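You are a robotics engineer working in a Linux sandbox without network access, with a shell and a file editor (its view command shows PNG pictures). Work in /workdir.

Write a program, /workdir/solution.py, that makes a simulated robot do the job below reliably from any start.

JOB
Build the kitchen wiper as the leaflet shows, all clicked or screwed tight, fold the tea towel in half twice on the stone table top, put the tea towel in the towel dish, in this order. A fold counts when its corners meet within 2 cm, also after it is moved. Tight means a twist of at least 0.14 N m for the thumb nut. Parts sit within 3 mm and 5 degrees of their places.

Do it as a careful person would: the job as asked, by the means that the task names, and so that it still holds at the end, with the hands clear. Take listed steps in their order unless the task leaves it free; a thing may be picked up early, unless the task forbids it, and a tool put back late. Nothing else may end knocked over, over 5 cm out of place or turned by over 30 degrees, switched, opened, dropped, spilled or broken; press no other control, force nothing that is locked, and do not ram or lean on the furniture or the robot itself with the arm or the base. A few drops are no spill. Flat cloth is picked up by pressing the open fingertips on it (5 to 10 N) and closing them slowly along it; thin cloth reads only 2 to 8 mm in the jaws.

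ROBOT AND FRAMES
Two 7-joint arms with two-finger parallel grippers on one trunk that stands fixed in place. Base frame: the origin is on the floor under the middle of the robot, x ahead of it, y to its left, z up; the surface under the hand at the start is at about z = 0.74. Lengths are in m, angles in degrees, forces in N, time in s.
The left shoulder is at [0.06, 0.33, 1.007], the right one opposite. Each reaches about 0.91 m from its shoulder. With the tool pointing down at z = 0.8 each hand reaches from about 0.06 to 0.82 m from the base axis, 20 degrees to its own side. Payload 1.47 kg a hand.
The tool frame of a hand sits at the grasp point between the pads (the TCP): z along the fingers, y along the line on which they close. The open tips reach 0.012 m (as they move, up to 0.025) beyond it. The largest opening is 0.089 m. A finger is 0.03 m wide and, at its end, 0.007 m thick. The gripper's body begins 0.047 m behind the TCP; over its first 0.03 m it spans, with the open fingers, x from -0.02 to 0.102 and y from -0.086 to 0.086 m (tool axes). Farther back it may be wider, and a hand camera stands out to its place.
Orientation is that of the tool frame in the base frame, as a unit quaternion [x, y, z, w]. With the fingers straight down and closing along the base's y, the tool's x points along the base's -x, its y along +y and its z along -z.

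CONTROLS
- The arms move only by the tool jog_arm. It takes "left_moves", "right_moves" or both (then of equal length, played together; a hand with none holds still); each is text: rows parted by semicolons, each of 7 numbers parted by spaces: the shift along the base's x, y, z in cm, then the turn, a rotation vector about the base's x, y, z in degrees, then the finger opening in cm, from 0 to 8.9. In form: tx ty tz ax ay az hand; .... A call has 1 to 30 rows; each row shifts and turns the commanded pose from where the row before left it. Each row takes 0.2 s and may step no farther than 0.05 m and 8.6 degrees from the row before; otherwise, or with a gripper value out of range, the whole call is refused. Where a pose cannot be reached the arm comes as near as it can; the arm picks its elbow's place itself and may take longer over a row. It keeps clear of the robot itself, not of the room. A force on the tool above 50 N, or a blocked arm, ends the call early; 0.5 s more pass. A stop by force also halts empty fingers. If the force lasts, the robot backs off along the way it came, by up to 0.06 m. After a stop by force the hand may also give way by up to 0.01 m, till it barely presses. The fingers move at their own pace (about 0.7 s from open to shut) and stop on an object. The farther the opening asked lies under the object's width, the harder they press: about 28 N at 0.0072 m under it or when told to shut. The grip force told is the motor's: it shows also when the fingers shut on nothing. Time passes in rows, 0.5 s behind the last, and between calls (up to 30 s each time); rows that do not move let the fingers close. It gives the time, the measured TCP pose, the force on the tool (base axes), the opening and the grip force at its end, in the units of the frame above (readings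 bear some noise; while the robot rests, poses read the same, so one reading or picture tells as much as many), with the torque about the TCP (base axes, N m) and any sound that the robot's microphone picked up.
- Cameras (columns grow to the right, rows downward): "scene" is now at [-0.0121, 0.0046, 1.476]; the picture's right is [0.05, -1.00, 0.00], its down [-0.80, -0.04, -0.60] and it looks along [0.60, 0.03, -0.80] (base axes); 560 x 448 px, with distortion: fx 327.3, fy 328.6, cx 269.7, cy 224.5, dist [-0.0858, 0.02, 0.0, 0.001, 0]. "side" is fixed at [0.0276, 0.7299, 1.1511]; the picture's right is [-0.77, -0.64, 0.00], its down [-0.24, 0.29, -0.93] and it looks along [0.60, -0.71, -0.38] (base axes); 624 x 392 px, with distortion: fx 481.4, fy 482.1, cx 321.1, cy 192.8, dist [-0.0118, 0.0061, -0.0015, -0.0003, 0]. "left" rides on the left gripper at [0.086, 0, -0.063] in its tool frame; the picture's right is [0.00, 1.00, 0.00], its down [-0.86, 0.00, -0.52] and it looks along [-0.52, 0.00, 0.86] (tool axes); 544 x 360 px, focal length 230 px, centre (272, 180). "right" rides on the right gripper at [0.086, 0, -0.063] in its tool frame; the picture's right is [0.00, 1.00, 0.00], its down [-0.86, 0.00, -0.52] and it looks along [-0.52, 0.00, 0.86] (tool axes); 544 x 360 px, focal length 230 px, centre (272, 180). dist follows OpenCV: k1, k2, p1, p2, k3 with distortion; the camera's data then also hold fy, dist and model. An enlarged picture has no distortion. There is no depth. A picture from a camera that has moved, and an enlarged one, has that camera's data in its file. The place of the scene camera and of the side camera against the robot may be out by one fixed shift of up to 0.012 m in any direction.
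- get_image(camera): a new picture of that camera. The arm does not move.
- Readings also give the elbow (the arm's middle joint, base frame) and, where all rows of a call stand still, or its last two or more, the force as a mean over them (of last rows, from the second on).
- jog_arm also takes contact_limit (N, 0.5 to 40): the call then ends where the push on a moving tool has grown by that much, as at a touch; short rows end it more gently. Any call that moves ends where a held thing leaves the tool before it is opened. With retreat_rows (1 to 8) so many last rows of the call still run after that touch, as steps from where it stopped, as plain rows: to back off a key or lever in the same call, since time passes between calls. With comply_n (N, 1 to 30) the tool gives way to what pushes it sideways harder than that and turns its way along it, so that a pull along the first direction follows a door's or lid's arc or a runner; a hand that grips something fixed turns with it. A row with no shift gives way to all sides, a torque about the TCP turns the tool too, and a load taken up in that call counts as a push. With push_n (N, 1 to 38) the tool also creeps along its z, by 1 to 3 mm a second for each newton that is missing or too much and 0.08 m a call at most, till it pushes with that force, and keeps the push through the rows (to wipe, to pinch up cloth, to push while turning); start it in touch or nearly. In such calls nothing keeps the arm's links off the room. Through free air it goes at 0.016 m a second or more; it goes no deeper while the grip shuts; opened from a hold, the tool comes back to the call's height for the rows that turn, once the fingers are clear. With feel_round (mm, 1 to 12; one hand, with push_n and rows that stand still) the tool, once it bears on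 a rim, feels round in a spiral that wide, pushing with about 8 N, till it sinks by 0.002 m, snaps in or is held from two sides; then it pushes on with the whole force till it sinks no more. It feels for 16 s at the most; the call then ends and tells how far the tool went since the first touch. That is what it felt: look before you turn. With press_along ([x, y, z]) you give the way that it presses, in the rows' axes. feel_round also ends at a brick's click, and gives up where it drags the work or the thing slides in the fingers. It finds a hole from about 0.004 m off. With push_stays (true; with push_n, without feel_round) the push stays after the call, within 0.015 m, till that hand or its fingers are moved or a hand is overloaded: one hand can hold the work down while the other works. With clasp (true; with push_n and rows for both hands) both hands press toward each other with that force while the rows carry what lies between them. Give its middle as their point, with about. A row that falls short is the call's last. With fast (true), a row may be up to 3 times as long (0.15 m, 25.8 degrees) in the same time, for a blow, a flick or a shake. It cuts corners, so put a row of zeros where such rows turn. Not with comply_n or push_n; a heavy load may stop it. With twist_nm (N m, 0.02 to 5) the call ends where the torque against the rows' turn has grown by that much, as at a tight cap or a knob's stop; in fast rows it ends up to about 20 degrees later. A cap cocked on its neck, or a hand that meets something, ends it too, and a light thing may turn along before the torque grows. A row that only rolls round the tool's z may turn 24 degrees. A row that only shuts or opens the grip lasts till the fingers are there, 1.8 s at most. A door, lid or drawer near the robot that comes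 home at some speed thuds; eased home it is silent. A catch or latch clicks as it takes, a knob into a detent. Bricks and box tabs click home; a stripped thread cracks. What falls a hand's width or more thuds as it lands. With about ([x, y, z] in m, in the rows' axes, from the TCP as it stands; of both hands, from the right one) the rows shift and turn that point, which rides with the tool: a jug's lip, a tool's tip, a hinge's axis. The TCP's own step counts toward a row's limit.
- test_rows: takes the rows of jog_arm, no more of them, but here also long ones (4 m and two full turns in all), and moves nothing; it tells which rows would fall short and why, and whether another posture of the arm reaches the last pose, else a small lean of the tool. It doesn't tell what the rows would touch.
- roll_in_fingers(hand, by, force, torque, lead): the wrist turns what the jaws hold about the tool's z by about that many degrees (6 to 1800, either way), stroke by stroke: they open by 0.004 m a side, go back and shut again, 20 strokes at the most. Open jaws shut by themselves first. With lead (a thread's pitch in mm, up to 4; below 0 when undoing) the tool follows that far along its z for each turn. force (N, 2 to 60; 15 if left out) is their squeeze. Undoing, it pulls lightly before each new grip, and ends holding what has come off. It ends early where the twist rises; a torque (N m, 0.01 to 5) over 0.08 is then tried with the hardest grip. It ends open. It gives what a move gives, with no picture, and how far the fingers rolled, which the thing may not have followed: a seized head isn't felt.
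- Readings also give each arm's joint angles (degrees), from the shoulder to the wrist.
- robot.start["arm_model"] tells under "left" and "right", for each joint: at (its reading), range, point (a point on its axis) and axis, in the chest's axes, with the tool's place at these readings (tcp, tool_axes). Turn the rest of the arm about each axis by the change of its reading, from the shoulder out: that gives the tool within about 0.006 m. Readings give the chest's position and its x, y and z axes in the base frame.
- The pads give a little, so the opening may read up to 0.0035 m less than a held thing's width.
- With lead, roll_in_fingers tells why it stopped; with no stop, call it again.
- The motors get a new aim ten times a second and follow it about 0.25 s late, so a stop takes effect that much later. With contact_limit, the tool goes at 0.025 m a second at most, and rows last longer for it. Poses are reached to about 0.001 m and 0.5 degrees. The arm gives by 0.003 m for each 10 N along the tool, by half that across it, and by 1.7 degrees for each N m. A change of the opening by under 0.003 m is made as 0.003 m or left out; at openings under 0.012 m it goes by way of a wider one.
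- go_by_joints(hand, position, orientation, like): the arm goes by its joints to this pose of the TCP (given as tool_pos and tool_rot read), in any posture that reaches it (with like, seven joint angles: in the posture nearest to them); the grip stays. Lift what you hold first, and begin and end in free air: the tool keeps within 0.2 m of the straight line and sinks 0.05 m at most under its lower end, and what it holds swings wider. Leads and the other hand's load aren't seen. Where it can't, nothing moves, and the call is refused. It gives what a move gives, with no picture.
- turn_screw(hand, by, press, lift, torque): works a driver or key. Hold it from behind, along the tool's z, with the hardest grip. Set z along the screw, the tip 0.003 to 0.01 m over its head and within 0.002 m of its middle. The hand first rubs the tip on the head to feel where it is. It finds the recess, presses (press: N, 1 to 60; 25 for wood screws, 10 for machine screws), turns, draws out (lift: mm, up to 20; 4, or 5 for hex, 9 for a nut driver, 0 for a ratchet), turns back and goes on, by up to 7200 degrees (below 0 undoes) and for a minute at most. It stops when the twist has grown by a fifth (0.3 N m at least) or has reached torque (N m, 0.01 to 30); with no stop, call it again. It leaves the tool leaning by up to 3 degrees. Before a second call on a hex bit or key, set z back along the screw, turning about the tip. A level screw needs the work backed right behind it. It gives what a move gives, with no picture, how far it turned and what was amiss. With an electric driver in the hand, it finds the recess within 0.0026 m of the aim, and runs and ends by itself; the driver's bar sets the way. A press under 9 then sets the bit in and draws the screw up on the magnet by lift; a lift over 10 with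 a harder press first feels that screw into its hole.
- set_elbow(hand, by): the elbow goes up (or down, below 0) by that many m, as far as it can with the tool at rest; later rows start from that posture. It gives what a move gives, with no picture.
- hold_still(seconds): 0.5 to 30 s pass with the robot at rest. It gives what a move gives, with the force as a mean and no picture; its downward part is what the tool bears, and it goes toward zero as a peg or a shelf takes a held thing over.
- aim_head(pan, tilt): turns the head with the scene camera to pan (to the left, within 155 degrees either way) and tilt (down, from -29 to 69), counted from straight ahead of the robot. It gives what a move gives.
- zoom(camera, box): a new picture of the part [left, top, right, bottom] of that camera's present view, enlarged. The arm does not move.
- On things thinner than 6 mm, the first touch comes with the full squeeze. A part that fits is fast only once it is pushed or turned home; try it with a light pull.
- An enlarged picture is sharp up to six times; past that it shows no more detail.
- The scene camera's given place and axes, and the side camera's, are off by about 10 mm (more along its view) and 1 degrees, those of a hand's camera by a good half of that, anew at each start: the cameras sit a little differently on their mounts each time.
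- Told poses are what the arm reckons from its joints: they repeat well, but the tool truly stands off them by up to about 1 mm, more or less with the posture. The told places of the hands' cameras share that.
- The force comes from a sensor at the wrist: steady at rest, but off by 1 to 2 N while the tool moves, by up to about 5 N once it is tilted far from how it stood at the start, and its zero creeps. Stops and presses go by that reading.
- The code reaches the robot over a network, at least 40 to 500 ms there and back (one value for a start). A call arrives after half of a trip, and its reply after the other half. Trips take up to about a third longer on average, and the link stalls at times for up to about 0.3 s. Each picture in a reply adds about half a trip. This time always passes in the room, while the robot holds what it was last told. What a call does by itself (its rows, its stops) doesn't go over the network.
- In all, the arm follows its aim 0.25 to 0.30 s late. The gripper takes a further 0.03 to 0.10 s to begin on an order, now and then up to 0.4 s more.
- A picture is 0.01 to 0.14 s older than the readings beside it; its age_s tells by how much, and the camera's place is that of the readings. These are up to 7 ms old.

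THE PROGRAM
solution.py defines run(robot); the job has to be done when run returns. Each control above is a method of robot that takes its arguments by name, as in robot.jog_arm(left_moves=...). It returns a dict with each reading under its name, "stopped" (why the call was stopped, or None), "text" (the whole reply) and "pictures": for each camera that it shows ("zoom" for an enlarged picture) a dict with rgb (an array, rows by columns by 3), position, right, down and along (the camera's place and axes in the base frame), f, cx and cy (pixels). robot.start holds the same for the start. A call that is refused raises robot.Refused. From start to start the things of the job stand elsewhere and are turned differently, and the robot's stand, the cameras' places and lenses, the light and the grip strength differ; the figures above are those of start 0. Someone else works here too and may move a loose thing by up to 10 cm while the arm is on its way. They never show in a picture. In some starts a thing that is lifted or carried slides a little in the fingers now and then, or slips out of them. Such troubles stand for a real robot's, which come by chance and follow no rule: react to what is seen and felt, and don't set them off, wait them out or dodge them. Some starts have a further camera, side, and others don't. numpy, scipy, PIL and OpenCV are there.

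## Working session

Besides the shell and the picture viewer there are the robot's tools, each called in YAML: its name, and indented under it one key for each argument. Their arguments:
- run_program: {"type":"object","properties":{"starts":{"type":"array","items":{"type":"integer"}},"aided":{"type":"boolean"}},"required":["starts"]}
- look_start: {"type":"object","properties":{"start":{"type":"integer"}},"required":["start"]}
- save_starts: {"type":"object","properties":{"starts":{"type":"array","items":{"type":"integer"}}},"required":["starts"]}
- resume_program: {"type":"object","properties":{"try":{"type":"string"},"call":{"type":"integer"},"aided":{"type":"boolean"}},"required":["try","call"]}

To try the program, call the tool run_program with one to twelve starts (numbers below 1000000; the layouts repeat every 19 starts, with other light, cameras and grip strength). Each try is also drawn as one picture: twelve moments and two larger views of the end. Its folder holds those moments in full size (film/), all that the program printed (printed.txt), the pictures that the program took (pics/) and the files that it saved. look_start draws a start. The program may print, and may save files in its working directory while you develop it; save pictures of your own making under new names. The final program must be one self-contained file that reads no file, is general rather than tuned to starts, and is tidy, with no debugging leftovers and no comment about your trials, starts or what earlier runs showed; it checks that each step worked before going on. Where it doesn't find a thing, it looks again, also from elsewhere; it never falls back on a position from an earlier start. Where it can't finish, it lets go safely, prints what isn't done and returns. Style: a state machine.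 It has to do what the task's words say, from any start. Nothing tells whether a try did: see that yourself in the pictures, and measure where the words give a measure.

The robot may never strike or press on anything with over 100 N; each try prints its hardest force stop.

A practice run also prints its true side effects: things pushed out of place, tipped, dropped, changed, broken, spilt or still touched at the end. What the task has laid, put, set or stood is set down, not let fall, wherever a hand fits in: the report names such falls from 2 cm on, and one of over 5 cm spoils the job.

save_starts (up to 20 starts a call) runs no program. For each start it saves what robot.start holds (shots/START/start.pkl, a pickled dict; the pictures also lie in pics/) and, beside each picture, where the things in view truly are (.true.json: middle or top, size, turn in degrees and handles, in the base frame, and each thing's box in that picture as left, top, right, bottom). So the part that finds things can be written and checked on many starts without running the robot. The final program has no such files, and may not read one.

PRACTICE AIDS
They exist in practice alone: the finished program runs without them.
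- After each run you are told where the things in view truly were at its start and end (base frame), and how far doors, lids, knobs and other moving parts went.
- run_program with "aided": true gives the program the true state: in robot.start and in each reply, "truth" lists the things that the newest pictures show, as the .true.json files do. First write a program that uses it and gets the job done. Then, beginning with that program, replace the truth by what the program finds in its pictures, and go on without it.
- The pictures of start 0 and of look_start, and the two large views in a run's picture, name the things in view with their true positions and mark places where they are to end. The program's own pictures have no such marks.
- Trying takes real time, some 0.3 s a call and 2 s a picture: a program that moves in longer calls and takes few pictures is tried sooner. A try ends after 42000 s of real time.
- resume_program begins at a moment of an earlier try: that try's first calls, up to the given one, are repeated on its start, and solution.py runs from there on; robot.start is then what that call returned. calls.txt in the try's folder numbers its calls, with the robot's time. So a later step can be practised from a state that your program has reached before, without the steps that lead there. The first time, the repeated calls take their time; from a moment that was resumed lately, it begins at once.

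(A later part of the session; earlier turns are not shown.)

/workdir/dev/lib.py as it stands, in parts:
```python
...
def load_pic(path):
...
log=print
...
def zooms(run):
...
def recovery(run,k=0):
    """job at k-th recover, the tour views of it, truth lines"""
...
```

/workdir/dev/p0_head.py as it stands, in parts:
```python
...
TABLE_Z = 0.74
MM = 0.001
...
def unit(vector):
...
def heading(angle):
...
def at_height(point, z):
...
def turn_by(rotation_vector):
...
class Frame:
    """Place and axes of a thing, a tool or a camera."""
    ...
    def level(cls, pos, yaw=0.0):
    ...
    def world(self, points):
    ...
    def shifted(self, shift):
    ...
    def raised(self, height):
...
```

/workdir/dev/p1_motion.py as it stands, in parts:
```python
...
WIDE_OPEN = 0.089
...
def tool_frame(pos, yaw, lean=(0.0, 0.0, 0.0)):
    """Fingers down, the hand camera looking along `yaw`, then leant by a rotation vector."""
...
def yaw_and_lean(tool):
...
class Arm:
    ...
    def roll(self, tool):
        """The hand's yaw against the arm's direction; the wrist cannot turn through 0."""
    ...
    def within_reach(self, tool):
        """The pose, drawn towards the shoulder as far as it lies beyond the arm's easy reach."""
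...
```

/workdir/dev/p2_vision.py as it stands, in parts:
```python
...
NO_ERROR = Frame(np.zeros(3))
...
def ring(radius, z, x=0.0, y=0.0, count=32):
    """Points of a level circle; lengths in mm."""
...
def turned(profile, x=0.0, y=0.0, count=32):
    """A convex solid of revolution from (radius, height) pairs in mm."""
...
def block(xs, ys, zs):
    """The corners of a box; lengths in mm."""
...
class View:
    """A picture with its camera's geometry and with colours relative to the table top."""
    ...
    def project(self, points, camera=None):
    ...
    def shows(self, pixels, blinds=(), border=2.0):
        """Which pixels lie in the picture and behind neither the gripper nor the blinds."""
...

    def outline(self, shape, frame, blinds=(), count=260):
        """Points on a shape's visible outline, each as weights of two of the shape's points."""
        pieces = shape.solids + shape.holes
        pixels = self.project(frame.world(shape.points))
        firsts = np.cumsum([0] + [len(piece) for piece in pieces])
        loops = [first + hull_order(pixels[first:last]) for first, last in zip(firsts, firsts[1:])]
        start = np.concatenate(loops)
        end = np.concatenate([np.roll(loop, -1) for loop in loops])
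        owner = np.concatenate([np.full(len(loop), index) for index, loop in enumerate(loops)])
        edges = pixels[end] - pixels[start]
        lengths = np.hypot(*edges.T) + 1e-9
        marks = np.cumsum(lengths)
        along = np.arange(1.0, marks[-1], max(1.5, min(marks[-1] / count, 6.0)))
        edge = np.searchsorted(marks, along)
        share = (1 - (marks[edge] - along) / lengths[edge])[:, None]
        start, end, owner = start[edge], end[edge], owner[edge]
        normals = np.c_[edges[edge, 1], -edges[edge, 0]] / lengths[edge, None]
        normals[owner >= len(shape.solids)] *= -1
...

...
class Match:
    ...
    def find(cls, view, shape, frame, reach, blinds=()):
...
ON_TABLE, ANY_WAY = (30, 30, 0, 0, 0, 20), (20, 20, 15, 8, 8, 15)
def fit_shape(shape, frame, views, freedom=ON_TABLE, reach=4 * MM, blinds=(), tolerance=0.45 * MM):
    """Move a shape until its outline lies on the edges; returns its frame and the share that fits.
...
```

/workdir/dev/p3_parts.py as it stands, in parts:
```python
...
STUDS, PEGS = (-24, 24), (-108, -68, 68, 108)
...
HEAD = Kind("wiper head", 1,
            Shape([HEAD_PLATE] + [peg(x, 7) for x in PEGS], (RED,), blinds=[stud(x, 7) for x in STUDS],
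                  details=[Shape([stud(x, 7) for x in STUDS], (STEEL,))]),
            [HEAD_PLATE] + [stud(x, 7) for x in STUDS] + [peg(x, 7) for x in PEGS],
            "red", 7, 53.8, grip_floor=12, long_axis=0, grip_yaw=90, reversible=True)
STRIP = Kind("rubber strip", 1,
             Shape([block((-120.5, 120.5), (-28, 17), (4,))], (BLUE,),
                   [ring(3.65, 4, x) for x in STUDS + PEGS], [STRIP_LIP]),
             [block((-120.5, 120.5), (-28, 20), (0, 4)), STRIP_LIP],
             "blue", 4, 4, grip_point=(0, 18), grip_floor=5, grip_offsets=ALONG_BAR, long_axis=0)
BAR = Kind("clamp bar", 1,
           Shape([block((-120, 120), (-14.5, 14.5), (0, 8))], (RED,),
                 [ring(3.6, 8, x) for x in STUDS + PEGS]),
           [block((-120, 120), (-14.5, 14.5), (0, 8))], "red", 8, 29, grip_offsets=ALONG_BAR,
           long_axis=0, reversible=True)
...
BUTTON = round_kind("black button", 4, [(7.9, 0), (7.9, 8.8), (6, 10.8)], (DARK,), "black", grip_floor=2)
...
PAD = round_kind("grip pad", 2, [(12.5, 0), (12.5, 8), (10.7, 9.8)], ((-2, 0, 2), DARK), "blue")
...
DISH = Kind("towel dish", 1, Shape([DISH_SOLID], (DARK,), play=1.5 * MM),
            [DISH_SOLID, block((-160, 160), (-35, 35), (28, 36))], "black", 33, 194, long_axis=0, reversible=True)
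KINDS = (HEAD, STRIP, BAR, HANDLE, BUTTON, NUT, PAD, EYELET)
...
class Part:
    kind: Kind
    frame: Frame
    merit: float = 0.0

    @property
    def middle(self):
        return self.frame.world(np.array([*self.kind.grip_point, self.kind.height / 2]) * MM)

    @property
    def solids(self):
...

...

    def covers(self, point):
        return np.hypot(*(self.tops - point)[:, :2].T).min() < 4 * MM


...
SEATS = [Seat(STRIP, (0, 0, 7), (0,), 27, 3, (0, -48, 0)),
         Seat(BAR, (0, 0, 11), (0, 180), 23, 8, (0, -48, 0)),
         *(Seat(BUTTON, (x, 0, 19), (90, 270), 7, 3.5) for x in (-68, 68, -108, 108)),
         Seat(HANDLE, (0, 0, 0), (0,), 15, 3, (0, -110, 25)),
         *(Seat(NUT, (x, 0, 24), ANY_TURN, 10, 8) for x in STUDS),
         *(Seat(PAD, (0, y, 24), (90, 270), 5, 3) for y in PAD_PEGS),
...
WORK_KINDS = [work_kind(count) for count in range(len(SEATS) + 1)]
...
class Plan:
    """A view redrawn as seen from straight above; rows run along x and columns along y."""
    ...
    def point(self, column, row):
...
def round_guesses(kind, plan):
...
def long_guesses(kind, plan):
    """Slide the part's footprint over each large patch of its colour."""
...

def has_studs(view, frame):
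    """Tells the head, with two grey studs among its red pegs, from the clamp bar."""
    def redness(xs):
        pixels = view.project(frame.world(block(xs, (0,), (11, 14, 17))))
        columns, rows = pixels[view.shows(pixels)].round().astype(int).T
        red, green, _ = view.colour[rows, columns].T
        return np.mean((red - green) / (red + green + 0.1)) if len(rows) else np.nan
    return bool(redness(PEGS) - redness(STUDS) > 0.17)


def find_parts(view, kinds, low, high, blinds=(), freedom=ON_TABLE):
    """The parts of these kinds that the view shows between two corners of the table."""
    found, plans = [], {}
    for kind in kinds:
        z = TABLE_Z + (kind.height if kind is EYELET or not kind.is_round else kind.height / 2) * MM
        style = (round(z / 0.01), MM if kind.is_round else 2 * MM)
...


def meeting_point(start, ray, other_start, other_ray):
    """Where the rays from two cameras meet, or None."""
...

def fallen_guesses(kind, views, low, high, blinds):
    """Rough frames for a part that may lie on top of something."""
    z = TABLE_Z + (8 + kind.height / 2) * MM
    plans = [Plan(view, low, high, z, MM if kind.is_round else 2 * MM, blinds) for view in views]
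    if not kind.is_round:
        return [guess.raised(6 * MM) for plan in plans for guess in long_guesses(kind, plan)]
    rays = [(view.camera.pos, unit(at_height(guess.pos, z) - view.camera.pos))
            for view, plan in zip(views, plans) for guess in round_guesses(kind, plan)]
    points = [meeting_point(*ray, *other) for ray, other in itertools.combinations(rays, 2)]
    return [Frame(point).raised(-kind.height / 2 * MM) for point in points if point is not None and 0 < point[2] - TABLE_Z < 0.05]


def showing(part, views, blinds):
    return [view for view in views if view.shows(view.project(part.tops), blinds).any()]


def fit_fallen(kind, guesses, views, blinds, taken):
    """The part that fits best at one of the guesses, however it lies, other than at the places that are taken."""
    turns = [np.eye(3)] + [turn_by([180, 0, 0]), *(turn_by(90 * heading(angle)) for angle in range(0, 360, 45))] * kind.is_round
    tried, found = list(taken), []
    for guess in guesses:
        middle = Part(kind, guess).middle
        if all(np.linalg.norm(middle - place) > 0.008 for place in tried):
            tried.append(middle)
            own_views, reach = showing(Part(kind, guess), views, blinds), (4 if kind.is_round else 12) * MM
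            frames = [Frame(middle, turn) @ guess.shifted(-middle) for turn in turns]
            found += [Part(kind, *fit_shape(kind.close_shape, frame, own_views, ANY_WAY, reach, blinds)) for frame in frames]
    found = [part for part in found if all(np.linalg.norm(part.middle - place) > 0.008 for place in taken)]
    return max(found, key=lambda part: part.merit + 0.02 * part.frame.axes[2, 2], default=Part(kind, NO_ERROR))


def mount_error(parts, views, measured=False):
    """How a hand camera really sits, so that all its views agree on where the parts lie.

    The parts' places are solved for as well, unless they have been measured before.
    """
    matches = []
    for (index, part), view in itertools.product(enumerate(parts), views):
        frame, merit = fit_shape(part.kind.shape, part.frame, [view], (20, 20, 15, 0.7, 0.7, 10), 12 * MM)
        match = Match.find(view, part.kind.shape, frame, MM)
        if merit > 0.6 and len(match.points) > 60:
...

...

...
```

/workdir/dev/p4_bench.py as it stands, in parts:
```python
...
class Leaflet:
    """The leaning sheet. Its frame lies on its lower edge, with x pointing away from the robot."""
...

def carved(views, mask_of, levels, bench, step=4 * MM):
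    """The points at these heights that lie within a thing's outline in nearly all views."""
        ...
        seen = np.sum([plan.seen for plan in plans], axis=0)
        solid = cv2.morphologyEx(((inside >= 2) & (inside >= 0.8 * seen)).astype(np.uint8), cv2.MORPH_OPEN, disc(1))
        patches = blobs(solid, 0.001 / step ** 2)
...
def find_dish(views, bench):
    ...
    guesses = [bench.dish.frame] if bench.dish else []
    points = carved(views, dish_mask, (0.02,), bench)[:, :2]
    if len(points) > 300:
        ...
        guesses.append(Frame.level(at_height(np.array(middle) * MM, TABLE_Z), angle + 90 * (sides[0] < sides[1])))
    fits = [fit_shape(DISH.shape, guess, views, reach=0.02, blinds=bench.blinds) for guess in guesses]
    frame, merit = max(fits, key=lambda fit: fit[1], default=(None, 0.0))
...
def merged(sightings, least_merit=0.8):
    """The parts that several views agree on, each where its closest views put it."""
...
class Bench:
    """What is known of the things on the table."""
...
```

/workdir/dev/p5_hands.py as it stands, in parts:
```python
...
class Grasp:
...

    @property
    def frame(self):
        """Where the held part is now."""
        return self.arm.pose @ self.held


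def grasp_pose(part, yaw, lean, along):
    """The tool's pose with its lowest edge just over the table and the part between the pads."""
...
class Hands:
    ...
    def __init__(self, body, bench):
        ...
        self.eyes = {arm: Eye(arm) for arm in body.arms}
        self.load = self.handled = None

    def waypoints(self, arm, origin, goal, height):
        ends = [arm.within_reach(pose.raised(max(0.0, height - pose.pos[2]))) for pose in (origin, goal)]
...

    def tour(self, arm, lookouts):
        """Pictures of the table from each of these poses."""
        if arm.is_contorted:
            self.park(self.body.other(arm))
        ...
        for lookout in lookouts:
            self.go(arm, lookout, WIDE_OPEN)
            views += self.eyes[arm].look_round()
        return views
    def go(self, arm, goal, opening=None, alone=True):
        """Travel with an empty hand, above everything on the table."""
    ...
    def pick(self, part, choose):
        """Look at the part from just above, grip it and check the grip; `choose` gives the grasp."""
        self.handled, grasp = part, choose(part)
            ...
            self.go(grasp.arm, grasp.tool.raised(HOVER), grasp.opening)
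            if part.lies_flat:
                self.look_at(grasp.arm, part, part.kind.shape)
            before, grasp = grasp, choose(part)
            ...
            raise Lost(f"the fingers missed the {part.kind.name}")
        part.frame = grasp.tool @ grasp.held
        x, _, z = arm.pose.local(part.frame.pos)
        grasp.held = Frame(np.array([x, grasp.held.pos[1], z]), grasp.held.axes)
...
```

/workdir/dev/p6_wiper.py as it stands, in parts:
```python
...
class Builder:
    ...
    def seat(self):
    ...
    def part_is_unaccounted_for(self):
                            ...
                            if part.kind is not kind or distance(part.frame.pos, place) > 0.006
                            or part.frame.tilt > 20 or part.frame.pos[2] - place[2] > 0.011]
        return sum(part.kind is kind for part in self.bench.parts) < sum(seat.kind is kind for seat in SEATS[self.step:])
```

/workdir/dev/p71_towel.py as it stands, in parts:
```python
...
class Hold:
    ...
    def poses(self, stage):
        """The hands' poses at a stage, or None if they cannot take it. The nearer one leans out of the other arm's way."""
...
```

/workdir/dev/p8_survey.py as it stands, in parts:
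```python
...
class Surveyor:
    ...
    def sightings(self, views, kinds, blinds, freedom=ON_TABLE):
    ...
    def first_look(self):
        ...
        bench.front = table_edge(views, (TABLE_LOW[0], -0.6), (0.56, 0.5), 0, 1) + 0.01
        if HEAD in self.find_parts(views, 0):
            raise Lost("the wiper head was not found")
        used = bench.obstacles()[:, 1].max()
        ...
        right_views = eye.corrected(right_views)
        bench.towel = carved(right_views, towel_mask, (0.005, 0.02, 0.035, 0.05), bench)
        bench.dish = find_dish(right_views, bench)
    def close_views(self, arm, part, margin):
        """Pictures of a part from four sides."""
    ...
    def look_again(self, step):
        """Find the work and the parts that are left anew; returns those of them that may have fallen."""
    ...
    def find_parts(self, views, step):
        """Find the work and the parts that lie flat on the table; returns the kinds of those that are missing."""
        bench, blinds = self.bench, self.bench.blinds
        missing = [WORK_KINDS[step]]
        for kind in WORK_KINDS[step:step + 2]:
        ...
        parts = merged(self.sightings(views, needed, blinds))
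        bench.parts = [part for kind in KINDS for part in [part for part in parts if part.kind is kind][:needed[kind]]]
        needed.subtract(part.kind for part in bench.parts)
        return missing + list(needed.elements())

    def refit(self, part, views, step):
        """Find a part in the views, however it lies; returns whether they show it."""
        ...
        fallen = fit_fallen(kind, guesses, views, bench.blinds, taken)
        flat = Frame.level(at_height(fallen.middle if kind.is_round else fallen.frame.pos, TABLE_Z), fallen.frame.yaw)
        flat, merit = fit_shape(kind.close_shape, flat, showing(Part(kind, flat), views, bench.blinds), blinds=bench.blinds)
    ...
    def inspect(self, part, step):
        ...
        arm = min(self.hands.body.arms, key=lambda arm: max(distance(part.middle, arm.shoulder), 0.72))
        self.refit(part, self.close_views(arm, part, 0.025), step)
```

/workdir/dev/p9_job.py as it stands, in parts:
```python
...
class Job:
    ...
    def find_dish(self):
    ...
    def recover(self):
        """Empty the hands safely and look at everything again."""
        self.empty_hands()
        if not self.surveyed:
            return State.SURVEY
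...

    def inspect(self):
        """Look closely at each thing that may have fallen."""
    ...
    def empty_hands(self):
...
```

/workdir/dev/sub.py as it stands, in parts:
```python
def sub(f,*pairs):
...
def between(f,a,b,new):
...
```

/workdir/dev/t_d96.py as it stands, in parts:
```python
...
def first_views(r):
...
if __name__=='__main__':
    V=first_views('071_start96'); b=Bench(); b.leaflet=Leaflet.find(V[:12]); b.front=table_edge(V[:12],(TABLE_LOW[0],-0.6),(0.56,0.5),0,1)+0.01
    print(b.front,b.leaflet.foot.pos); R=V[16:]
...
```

View /workdir/pics/m.png

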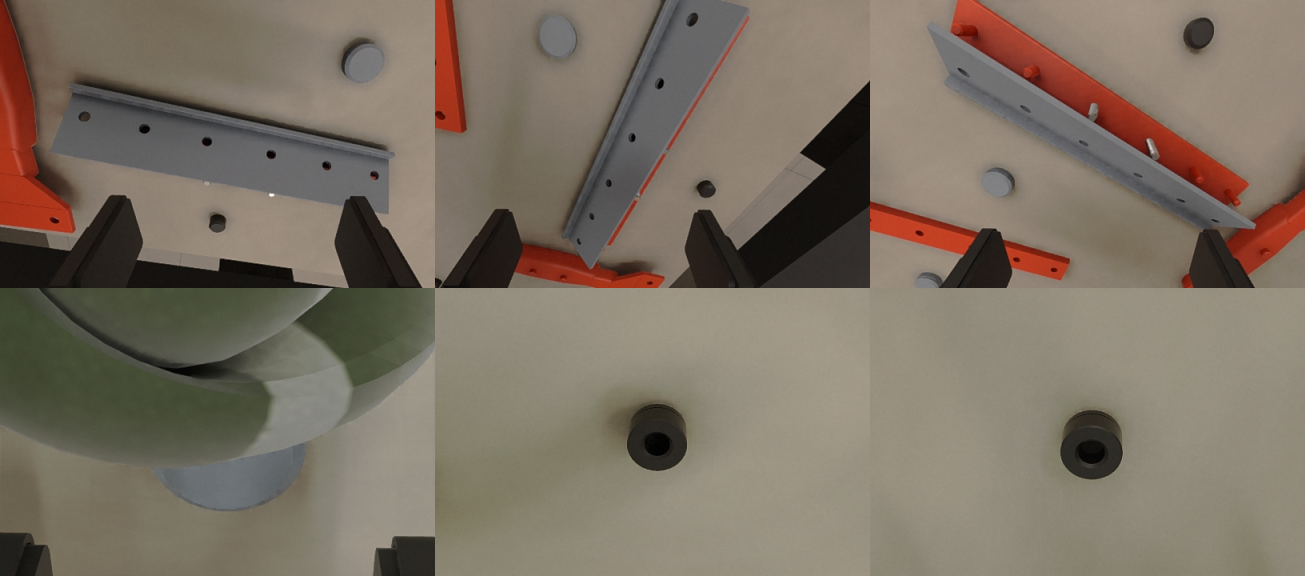

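```bash
cd /workdir/dev; sed -n 1,62p p2_vision.py | grep -A22 "^class Shape"; grep -n "def ring" -A4 p2_vision.py; grep -n "tour(" p7*.py; grep -n "def find_dish" -A22 p72_fold.py; cat > /tmp/e.py <<'EOF'
from sub import *
sub('p3_parts.py','''    @property
    def is_round(self):''','''    @property
    def fallen_shape(self):
        """Its look however it lies; the strip's lip is part of its outline then."""
        return replace(self.shape, solids=self.body, blinds=[]) if self is STRIP else self.close_shape

    @property
    def is_round(self):''')
sub('p3_parts.py','''    merit: float = 0.0

''','''    merit: float = 0.0
    inspected: bool = False

''')
between('p3_parts.py','''def has_studs(view, frame):''','''def find_parts(view''','''def has_studs(view, frame):
    """Tells the head, with two grey studs among its red pegs, from the clamp bar."""
    def redness(xs):
        red, green, _ = view.colours_at(frame.world(block(xs, (0,), (11, 14, 17)))).T
        return np.mean((red - green) / (red + green + 0.1)) if len(red) else np.nan
    return bool(redness(PEGS) - redness(STUDS) > 0.17)


def shows_hole(view, part):
    """Tells a button or a pad that lies on its back by the dark hole in it."""
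    inner, outer = (view.colours_at(part.middle + ring(radius, part.kind.height / 2)).sum() for radius in (1.5, 5.5))
    return inner < 0.7 * outer


''')
sub('p2_vision.py','''    def outline(self, shape''','''    def colours_at(self, points):
        pixels = self.project(points)
        columns, rows = pixels[self.shows(pixels)].round().astype(int).T
        return self.colour[rows, columns]

    def outline(self, shape''')
between('p3_parts.py','''def fallen_guesses(''','''def mount_error(''','''def fallen_guesses(kind, views, low, high, blinds):
    """Rough frames for a part that may lie on top of something."""
    if not kind.is_round:
        return [guess.raised(height) for height in (0.006, 0.024) for view in views
                for guess in long_guesses(kind, Plan(view, low, high, TABLE_Z + height + kind.height * MM, 2 * MM, blinds))]
    z = TABLE_Z + 0.014
    rays = [(view.camera.pos, unit(at_height(guess.pos, z) - view.camera.pos))
            for view in views for guess in round_guesses(kind, Plan(view, low, high, z, MM, blinds))]
    points = [meeting_point(*ray, *other) for ray, other in itertools.combinations(rays, 2)]
    return [Frame(point).raised(-kind.height / 2 * MM) for point in points if point is not None and 0 < point[2] - TABLE_Z < 0.05]


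def fitted(part, views, blinds, freedom=ANY_WAY):
    """The part, moved so that it fits those of the views that show it."""
    views = [view for view in views if view.shows(view.project(part.tops), blinds).any()]
    reach = (4 if part.kind.is_round else 12) * MM
    return Part(part.kind, *fit_shape(part.kind.fallen_shape, part.frame, views, freedom, reach, blinds))


def fit_fallen(kind, guesses, views, blinds, taken):
    """The part that fits best at one of the guesses, however it lies, other than at the places that are taken."""
    def lies_apart(part, places, gap):
        return all(np.linalg.norm(part.middle - place) > gap for place in places)

    turns = [[0, 0, 0]] + [[180, 0, 0], *(90 * heading(angle) for angle in range(0, 360, 45))] * kind.is_round
    tried, found = list(taken), []
    for guess in (Part(kind, frame) for frame in guesses):
        if lies_apart(guess, tried, 0.008):
            tried.append(guess.middle)
            found += [fitted(guess.turned(turn), views, blinds) for turn in turns]
    found = [part for part in found if lies_apart(part, taken, 0.008 if kind.is_round else 0.06)]
    best = max(found, key=lambda part: part.merit + 0.02 * part.frame.axes[2, 2], default=Part(kind, NO_ERROR))
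    if kind in (BUTTON, PAD) and best.frame.tilt < 25 and best.is_toppled != (np.mean([shows_hole(view, best) for view in views]) > 0.4):
        best = best.turned(180 * best.frame.axes[:, 0])
    best = fitted(best, views, blinds)
    flat = fitted(Part(kind, Frame.level(at_height(best.frame.pos, TABLE_Z), best.frame.yaw)), views, blinds, ON_TABLE)
    is_flat = flat.merit > best.merit - 0.05 or abs(best.tops - flat.tops)[:, 2].max() < 2.2 * MM
    return replace(best, frame=flat.frame) if is_flat and not best.is_toppled else best


''')
sub('p3_parts.py','''    def covers(self, point):''','''    def turned(self, rotation):
        """The part turned about its middle by a rotation vector."""
        return Part(self.kind, Frame(self.middle, turn_by(rotation)) @ self.frame.shifted(-self.middle))

    def covers(self, point):''')
sub('p4_bench.py',('''def carved(views, mask_of, levels, bench, step=4 * MM):''','''def carved(views, mask_of, levels, bench, least=2, step=4 * MM):'''),('(inside >= 2)','(inside >= least)'))
between('p4_bench.py','''    points = carved(views, dish_mask''','''    fits = [fit_shape(DISH''','''    for least_views in (1, 2):
        points = carved(views, dish_mask, (0.02,), bench, least_views)[:, :2]
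        if len(points) > 300:
            middle, sides, angle = cv2.minAreaRect((points / MM).astype(np.float32))
            guesses.append(Frame.level(at_height(np.array(middle) * MM, TABLE_Z), angle + 90 * (sides[0] < sides[1])))
''')
sub('p5_hands.py','''        """Look at the part from just above, grip it and check the grip; `choose` gives the grasp."""''','''        """Look at the part from just above, unless it has been inspected, and grip it; `choose` gives the grasp."""''')
sub('p5_hands.py','''            if part.lies_flat:
                self.look_at''','''            if part.lies_flat and not part.inspected:
                self.look_at''')
sub('p5_hands.py','''        part.frame = grasp.tool @ grasp.held
''','''        part.frame, part.inspected = grasp.tool @ grasp.held, False
''')
sub('p5_hands.py','''        """Pictures of the table from each of these poses."""
''','''        """Pictures of the table from each of these poses, or from beside them while the hands look anew."""
''')
sub('p5_hands.py','''            self.go(arm, lookout, WIDE_OPEN)
''','''            self.go(arm, self.varied(arm, lookout) if self.viewpoint else lookout, WIDE_OPEN)
''')
sub('p5_hands.py','''    def tour(self, arm, lookouts):''','''    def varied(self, arm, lookout):
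        yaw, lean = yaw_and_lean(lookout)
        turn = 25 * self.viewpoint * np.sign(180 - arm.roll(lookout))
        return arm.within_reach(tool_frame(lookout.pos + 0.03 * heading(120 * self.viewpoint), yaw + turn, lean))

    def tour(self, arm, lookouts):''')
sub('p5_hands.py','''        self.load = self.handled = None
''','''        self.load = self.handled = None
        self.viewpoint = 0
''')
sub('p5_hands.py','''or from beside them while the hands look anew."""''','''or from beside them if the viewpoint is varied."""''')
sub('p6_wiper.py','part.frame.tilt > 20','part.is_toppled or part.frame.tilt > 8')
between('p8_survey.py','''        bench, blinds = self.bench, self.bench.blinds
''','''        bench.parts = [part for kind in KINDS''','''        bench, kind = self.bench, WORK_KINDS[step]
        works = merged(self.sightings(views, [kind] if step else [HEAD, BAR], bench.blinds), 0.6 if step else 0.8)
        works = [work for work in works if work.kind is kind]
        bench.work = works[0] if works else bench.work
        needed = collections.Counter(seat.kind for seat in SEATS[step:])
        parts = merged(self.sightings(views, needed, bench.blinds + (bench.work.solids if step else [])))
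''')
sub('p8_survey.py','''        return missing + list(needed.elements())''','''        return [*needed.elements()] + [WORK_KINDS[step]] * (not works)''')
between('p8_survey.py','''        flat = Frame.level(at_height(fallen''','''    def inspect(self''','''        log("  refit", kind.name, round(fallen.merit, 2), fallen.middle, fallen.frame.axes[:, 2])
        if fallen.merit > 0.55:
            part.frame = fallen.frame
        return fallen.merit > 0.55

''')
sub('p8_survey.py','''        self.refit(part, self.close_views(arm, part, 0.025), step)''','''        part.inspected = self.refit(part, self.close_views(arm, part, 0.025), step)''')
sub('p8_survey.py','''        if HEAD in self.find_parts(views, 0):
            raise''','''        missing = self.find_parts(views, 0)
        if HEAD in missing:
            raise''')
sub('p8_survey.py','''        bench.towel = carved(''','''        if missing:
            self.find_parts(views + right_views, 0)
        bench.towel = carved(''')
sub('p9_job.py','''        """Empty the hands safely and look at everything again."""
        self.empty_hands()
''','''        """Empty the hands safely and look at everything again, from elsewhere if that has not helped before."""
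        self.empty_hands()
        self.hands.viewpoint = max(0, self.setbacks - self.surveyed) % 4
''')
EOF
PYTHONPATH=. python3 /tmp/e.py; grep -n "carved(" p*.py
cat > t_st2.py <<'EOF'
from lib import *
import multiprocessing as mp, time, io, contextlib, traceback
def one(a):
  r,k=a; o=io.StringIO()
  with contextlib.redirect_stdout(o):
   try:
    job,V,T=recovery(r,k); step=job.builder.step; b=job.bench; H=job.hands; H.load=None
    L=open('/workdir/runs/'+r+'/log.txt').read().split('\n'); i=[i for i,l in enumerate(L) if l.startswith('CHECKPOINT') and l.endswith('recover')][k]; n=int(L[i].split()[1])
    H.tour=lambda arm,l: V[:12] if arm.side=='left' else V[12:]
    t=time.time(); d=job.surveyor.look_again(step)
    print(r,k,step,len(V),'parts',len(b.parts),'/',len(SEATS)-step,'t%.0f'%(time.time()-t),'work',b.work.frame.pos[:2].round(3),'doubt',[p.kind.name for p in d])
    Z=[(s,p) for c,s,p in zooms(r) if c>n][len(V):][:4]; C=[View(load_pic(p),H.eyes[getattr(job.body,s)].error,0.0888) for s,p in Z]
    if d:
        p=d[0]; ok=job.surveyor.refit(p,C,step); print('  close',ok,p.lies_flat,(p.frame.world([0,-.004*(p.kind is STRIP),.0055])*1000).round(1),'tilt %.0f'%math.degrees(math.acos(min(1,p.frame.axes[2,2]))),[shows_hole(v,p)*1 for v in C],next(l for l in L[i:] if 'INSPECTED' in l).split('true')[1])
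   except Exception: print(r,traceback.format_exc()[-600:])
  return '\n'.join(l for l in o.getvalue().split('\n') if l)
with mp.Pool(6) as p:
    for r in p.map(one,[('071_start%d'%s,k) for s,k in ((100,0),(101,0),(102,0),(105,0),(105,1),(106,0),(105,4),(105,5),(95,2),(95,10),(97,2),(97,4))]): print(r)
EOF
python3 t_st2.py; python3 - <<'EOF'
from t_d96 import *
V=first_views('071_start96'); b=Bench(); b.leaflet=Leaflet.find(V[:12]); b.front=.44; find_dish(V[16:],b)
EOF
```

```text
class Shape:
    """Convex solids whose outline shows in a picture, holes in them, and solids that only hide.

    `details` are shapes of another colour on it; they help to place it but need not be seen.
    `play` is how far its pieces may stand off one another.
    """

    solids: list
    mixes: tuple
    holes: list = field(default_factory=list)
    blinds: list = field(default_factory=list)
    details: list = field(default_factory=list)
    play: float = 0.0

    @property
    def points(self):
        return np.vstack(self.solids + self.holes)


def inside_convex(polygon, points, margin):
    """Which points lie in a counter-clockwise convex polygon that is grown by the margin."""
    edges = np.roll(polygon, -1, axis=0) - polygon
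14:def ring(radius, z, x=0.0, y=0.0, count=32):
15-    """Points of a level circle; lengths in mm."""
16-    angles = np.linspace(0, 2 * np.pi, count, endpoint=False)
17-    return np.c_[x + radius * np.cos(angles), y + radius * np.sin(angles), np.full(count, z)] * MM
18-
p72_fold.py:51:        return self.hands.tour(self.arm, lookouts)
83:    def find_dish(self):
84-        self.bench.dish = find_dish(self.views_of(self.bench.dish.middle), self.bench)
85-
86-    def map_table(self):
87-        """Note what the hands have to keep clear of, and where there is room for cloth."""
88-        leaflet, free = self.bench.leaflet, np.ones((260, 400), bool)
89-        self.fingers.obstacles = self.bench.obstacles(towel=False)
90-        free[cells(np.vstack([self.fingers.obstacles, leaflet.sheet(60, 45) + 0.05 * leaflet.foot.axes[:, 0]]))] = False
91-        self.free = ndimage.distance_transform_edt(free) > 0.03 / CELL
92-
93-    def has_room(self, points, overhang=np.inf):
94-        """For each row of points, whether cloth can lie on all of them."""
95-        x, y = points[..., 0], points[..., 1]
96-        return (self.free[cells(points)] & (x > self.bench.front - overhang) & (y < self.bench.left_end)).all(axis=-1)
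97-
98-    def best_lay(self, kinds, width, best_course=None):
99-        """The cheapest way to lay the towel on a free place; `kinds` are the lays to choose from, wherever they end."""
100-        ends = np.stack(np.meshgrid(self.bench.front + np.arange(0.03, 0.5, 0.015), np.arange(-0.3, 0.3, 0.03),
101-                                    TABLE_Z + LANDING), axis=-1).reshape(-1, 3)
102-        lays = []
103-        for kind in kinds:
104-            prints = kind.footprint(width) - kind.end + ends[:, None]
105-            costs = (self.middle_cost(prints) + abs(kind.line - kind.hold.line) / 180 + sum(pinch.cost for pinch in kind.hold.pinches) / 3
p4_bench.py:128:def carved(views, mask_of, levels, bench, least=2, step=4 * MM):
p4_bench.py:151:        points = carved(views, dish_mask, (0.02,), bench, least_views)[:, :2]
p8_survey.py:56:        bench.towel = carved(right_views, towel_mask, (0.005, 0.02, 0.035, 0.05), bench)
  refit rubber strip 0.8 [0.4451 0.122  0.7429] [ 0.7314 -0.0104  0.6819]
071_start100 0 0 21 parts 12 / 12 t112 work [0.408 0.117] doubt ['rubber strip']
  refit rubber strip 0.86 [0.4451 0.1216 0.7427] [ 0.7417 -0.0107  0.6707]
  close True False [433.  121.7 761.3] tilt 48 [np.int64(0), np.int64(0), np.int64(0), np.int64(0)]  [([434.0, 122.0, 761.0], 48)]
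  refit rubber strip 0.11 [-0.0219  0.0153 -0.0373] [0.1563 0.103  0.9823]
  refit wiper head 0.32 [0.3812 0.0983 0.7435] [0. 0. 1.]
071_start101 0 0 21 parts 11 / 12 t199 work [0.381 0.099] doubt []
  refit rubber strip 0.48 [0.4292 0.326  0.741 ] [0.6605 0.0037 0.7508]
  refit wiper head 0.32 [0.4195 0.3244 0.7495] [-0.2123 -0.0496  0.9759]
071_start102 0 0 21 parts 11 / 12 t194 work [0.416 0.324] doubt []
  refit rubber strip 0.82 [0.494  0.1003 0.7764] [0.0133 0.0063 0.9999]
  refit wiper head 0.41 [0.5127 0.0991 0.7435] [0. 0. 1.]
071_start105 0 0 21 parts 12 / 12 t185 work [0.513 0.098] doubt ['rubber strip']
  refit rubber strip 0.8 [0.494  0.1002 0.7765] [0.0033 0.0021 1.    ]
  close True False [515.  106.7 779.9] tilt 0 [np.int64(0), np.int64(1), np.int64(0), np.int64(0)]  [([515.0, 107.0, 780.0], 0)]
  refit rubber strip 0.57 [0.4841 0.0985 0.7335] [-0.7234 -0.2012  0.6605]
071_start105 1 0 21 parts 12 / 12 t139 work [0.529 0.1  ] doubt ['rubber strip', 'wiper head']
  refit rubber strip 0.53 [0.4833 0.0983 0.7357] [-0.7057 -0.1958  0.6809]
  close False False [495.6 101.7 752.4] tilt 49 [np.int64(0), np.int64(0), np.int64(0), np.int64(0)]  [([493.0, 100.0, 758.0], 36)]
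  refit rubber strip 0.72 [0.3936 0.0213 0.7566] [0.771  0.0362 0.6358]
  refit wiper head 0.38 [0.3757 0.0157 0.7435] [0. 0. 1.]
071_start106 0 0 21 parts 12 / 12 t175 work [0.376 0.017] doubt ['rubber strip']
  refit rubber strip 0.69 [0.3941 0.0214 0.7567] [0.7719 0.0392 0.6345]
  close True False [383.2  17.5 775.7] tilt 51 [np.int64(0), np.int64(0), np.int64(0), np.int64(0)]  [([376.0, 17.0, 757.0], 0)]
071_start105 4 3 12 parts 9 / 9 t40 work [0.504 0.205] doubt ['black button']
  refit black button 0.85 [0.4963 0.3947 0.7451] [ 0.0733 -0.031  -0.9968]
  close True False [496.3 394.7 745. ] tilt 175 [np.int64(1), np.int64(1), np.int64(1), np.int64(1)]  [([496.0, 395.0, 745.0], 180)]
071_start105 5 3 12 parts 9 / 9 t42 work [0.504 0.204] doubt ['black button']
  refit black button 0.96 [0.49   0.4001 0.7449] [ 0.0101 -0.0125 -0.9999]
  close True False [490.  400.1 744.8] tilt 179 [np.int64(1), np.int64(1), np.int64(1), np.int64(1)]  [([490.0, 400.0, 745.0], 180)]
071_start95 2 2 12 parts 10 / 10 t35 work [0.45  0.459] doubt ['black button']
  refit black button 1.0 [0.5207 0.5193 0.7454] [0. 0. 1.]
  close True True [520.7 519.3 745.5] tilt 0 [np.int64(0), np.int64(0), np.int64(0), np.int64(0)]  [([521.0, 519.0, 745.0], 0)]
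071_start95 10 9 12 parts 3 / 3 t15 work [0.452 0.461] doubt ['grip pad']
  refit grip pad 1.0 [0.6096 0.414  0.7449] [0. 0. 1.]
  close True True [609.6 414.  745.5] tilt 0 [np.int64(0), np.int64(0), np.int64(0), np.int64(0)]  [([610.0, 414.0, 745.0], 0)]
071_start97 2 5 12 parts 7 / 7 t17 work [0.597 0.112] doubt ['black button']
  refit black button 1.0 [0.418  0.4308 0.7454] [0. 0. 1.]
  close True True [418.  430.8 745.5] tilt 0 [np.int64(0), np.int64(0), np.int64(0), np.int64(0)]  [([417.0, 431.0, 745.0], 0)]
071_start97 4 7 12 parts 5 / 5 t12 work [0.598 0.109] doubt ['thumb nut']
  refit thumb nut 0.96 [0.4038 0.2035 0.746 ] [0. 0. 1.]
  close True True [403.8 203.5 745.5] tilt 0 [np.int64(1), np.int64(1), np.int64(1), np.int64(1)]  [([403.0, 204.0, 746.0], 0)]
dish [(array([ 0.6835, -0.4969,  0.74  ]), -178, 0.8), (array([ 0.6711, -0.4805,  0.74  ]), 28, 0.38)]
```

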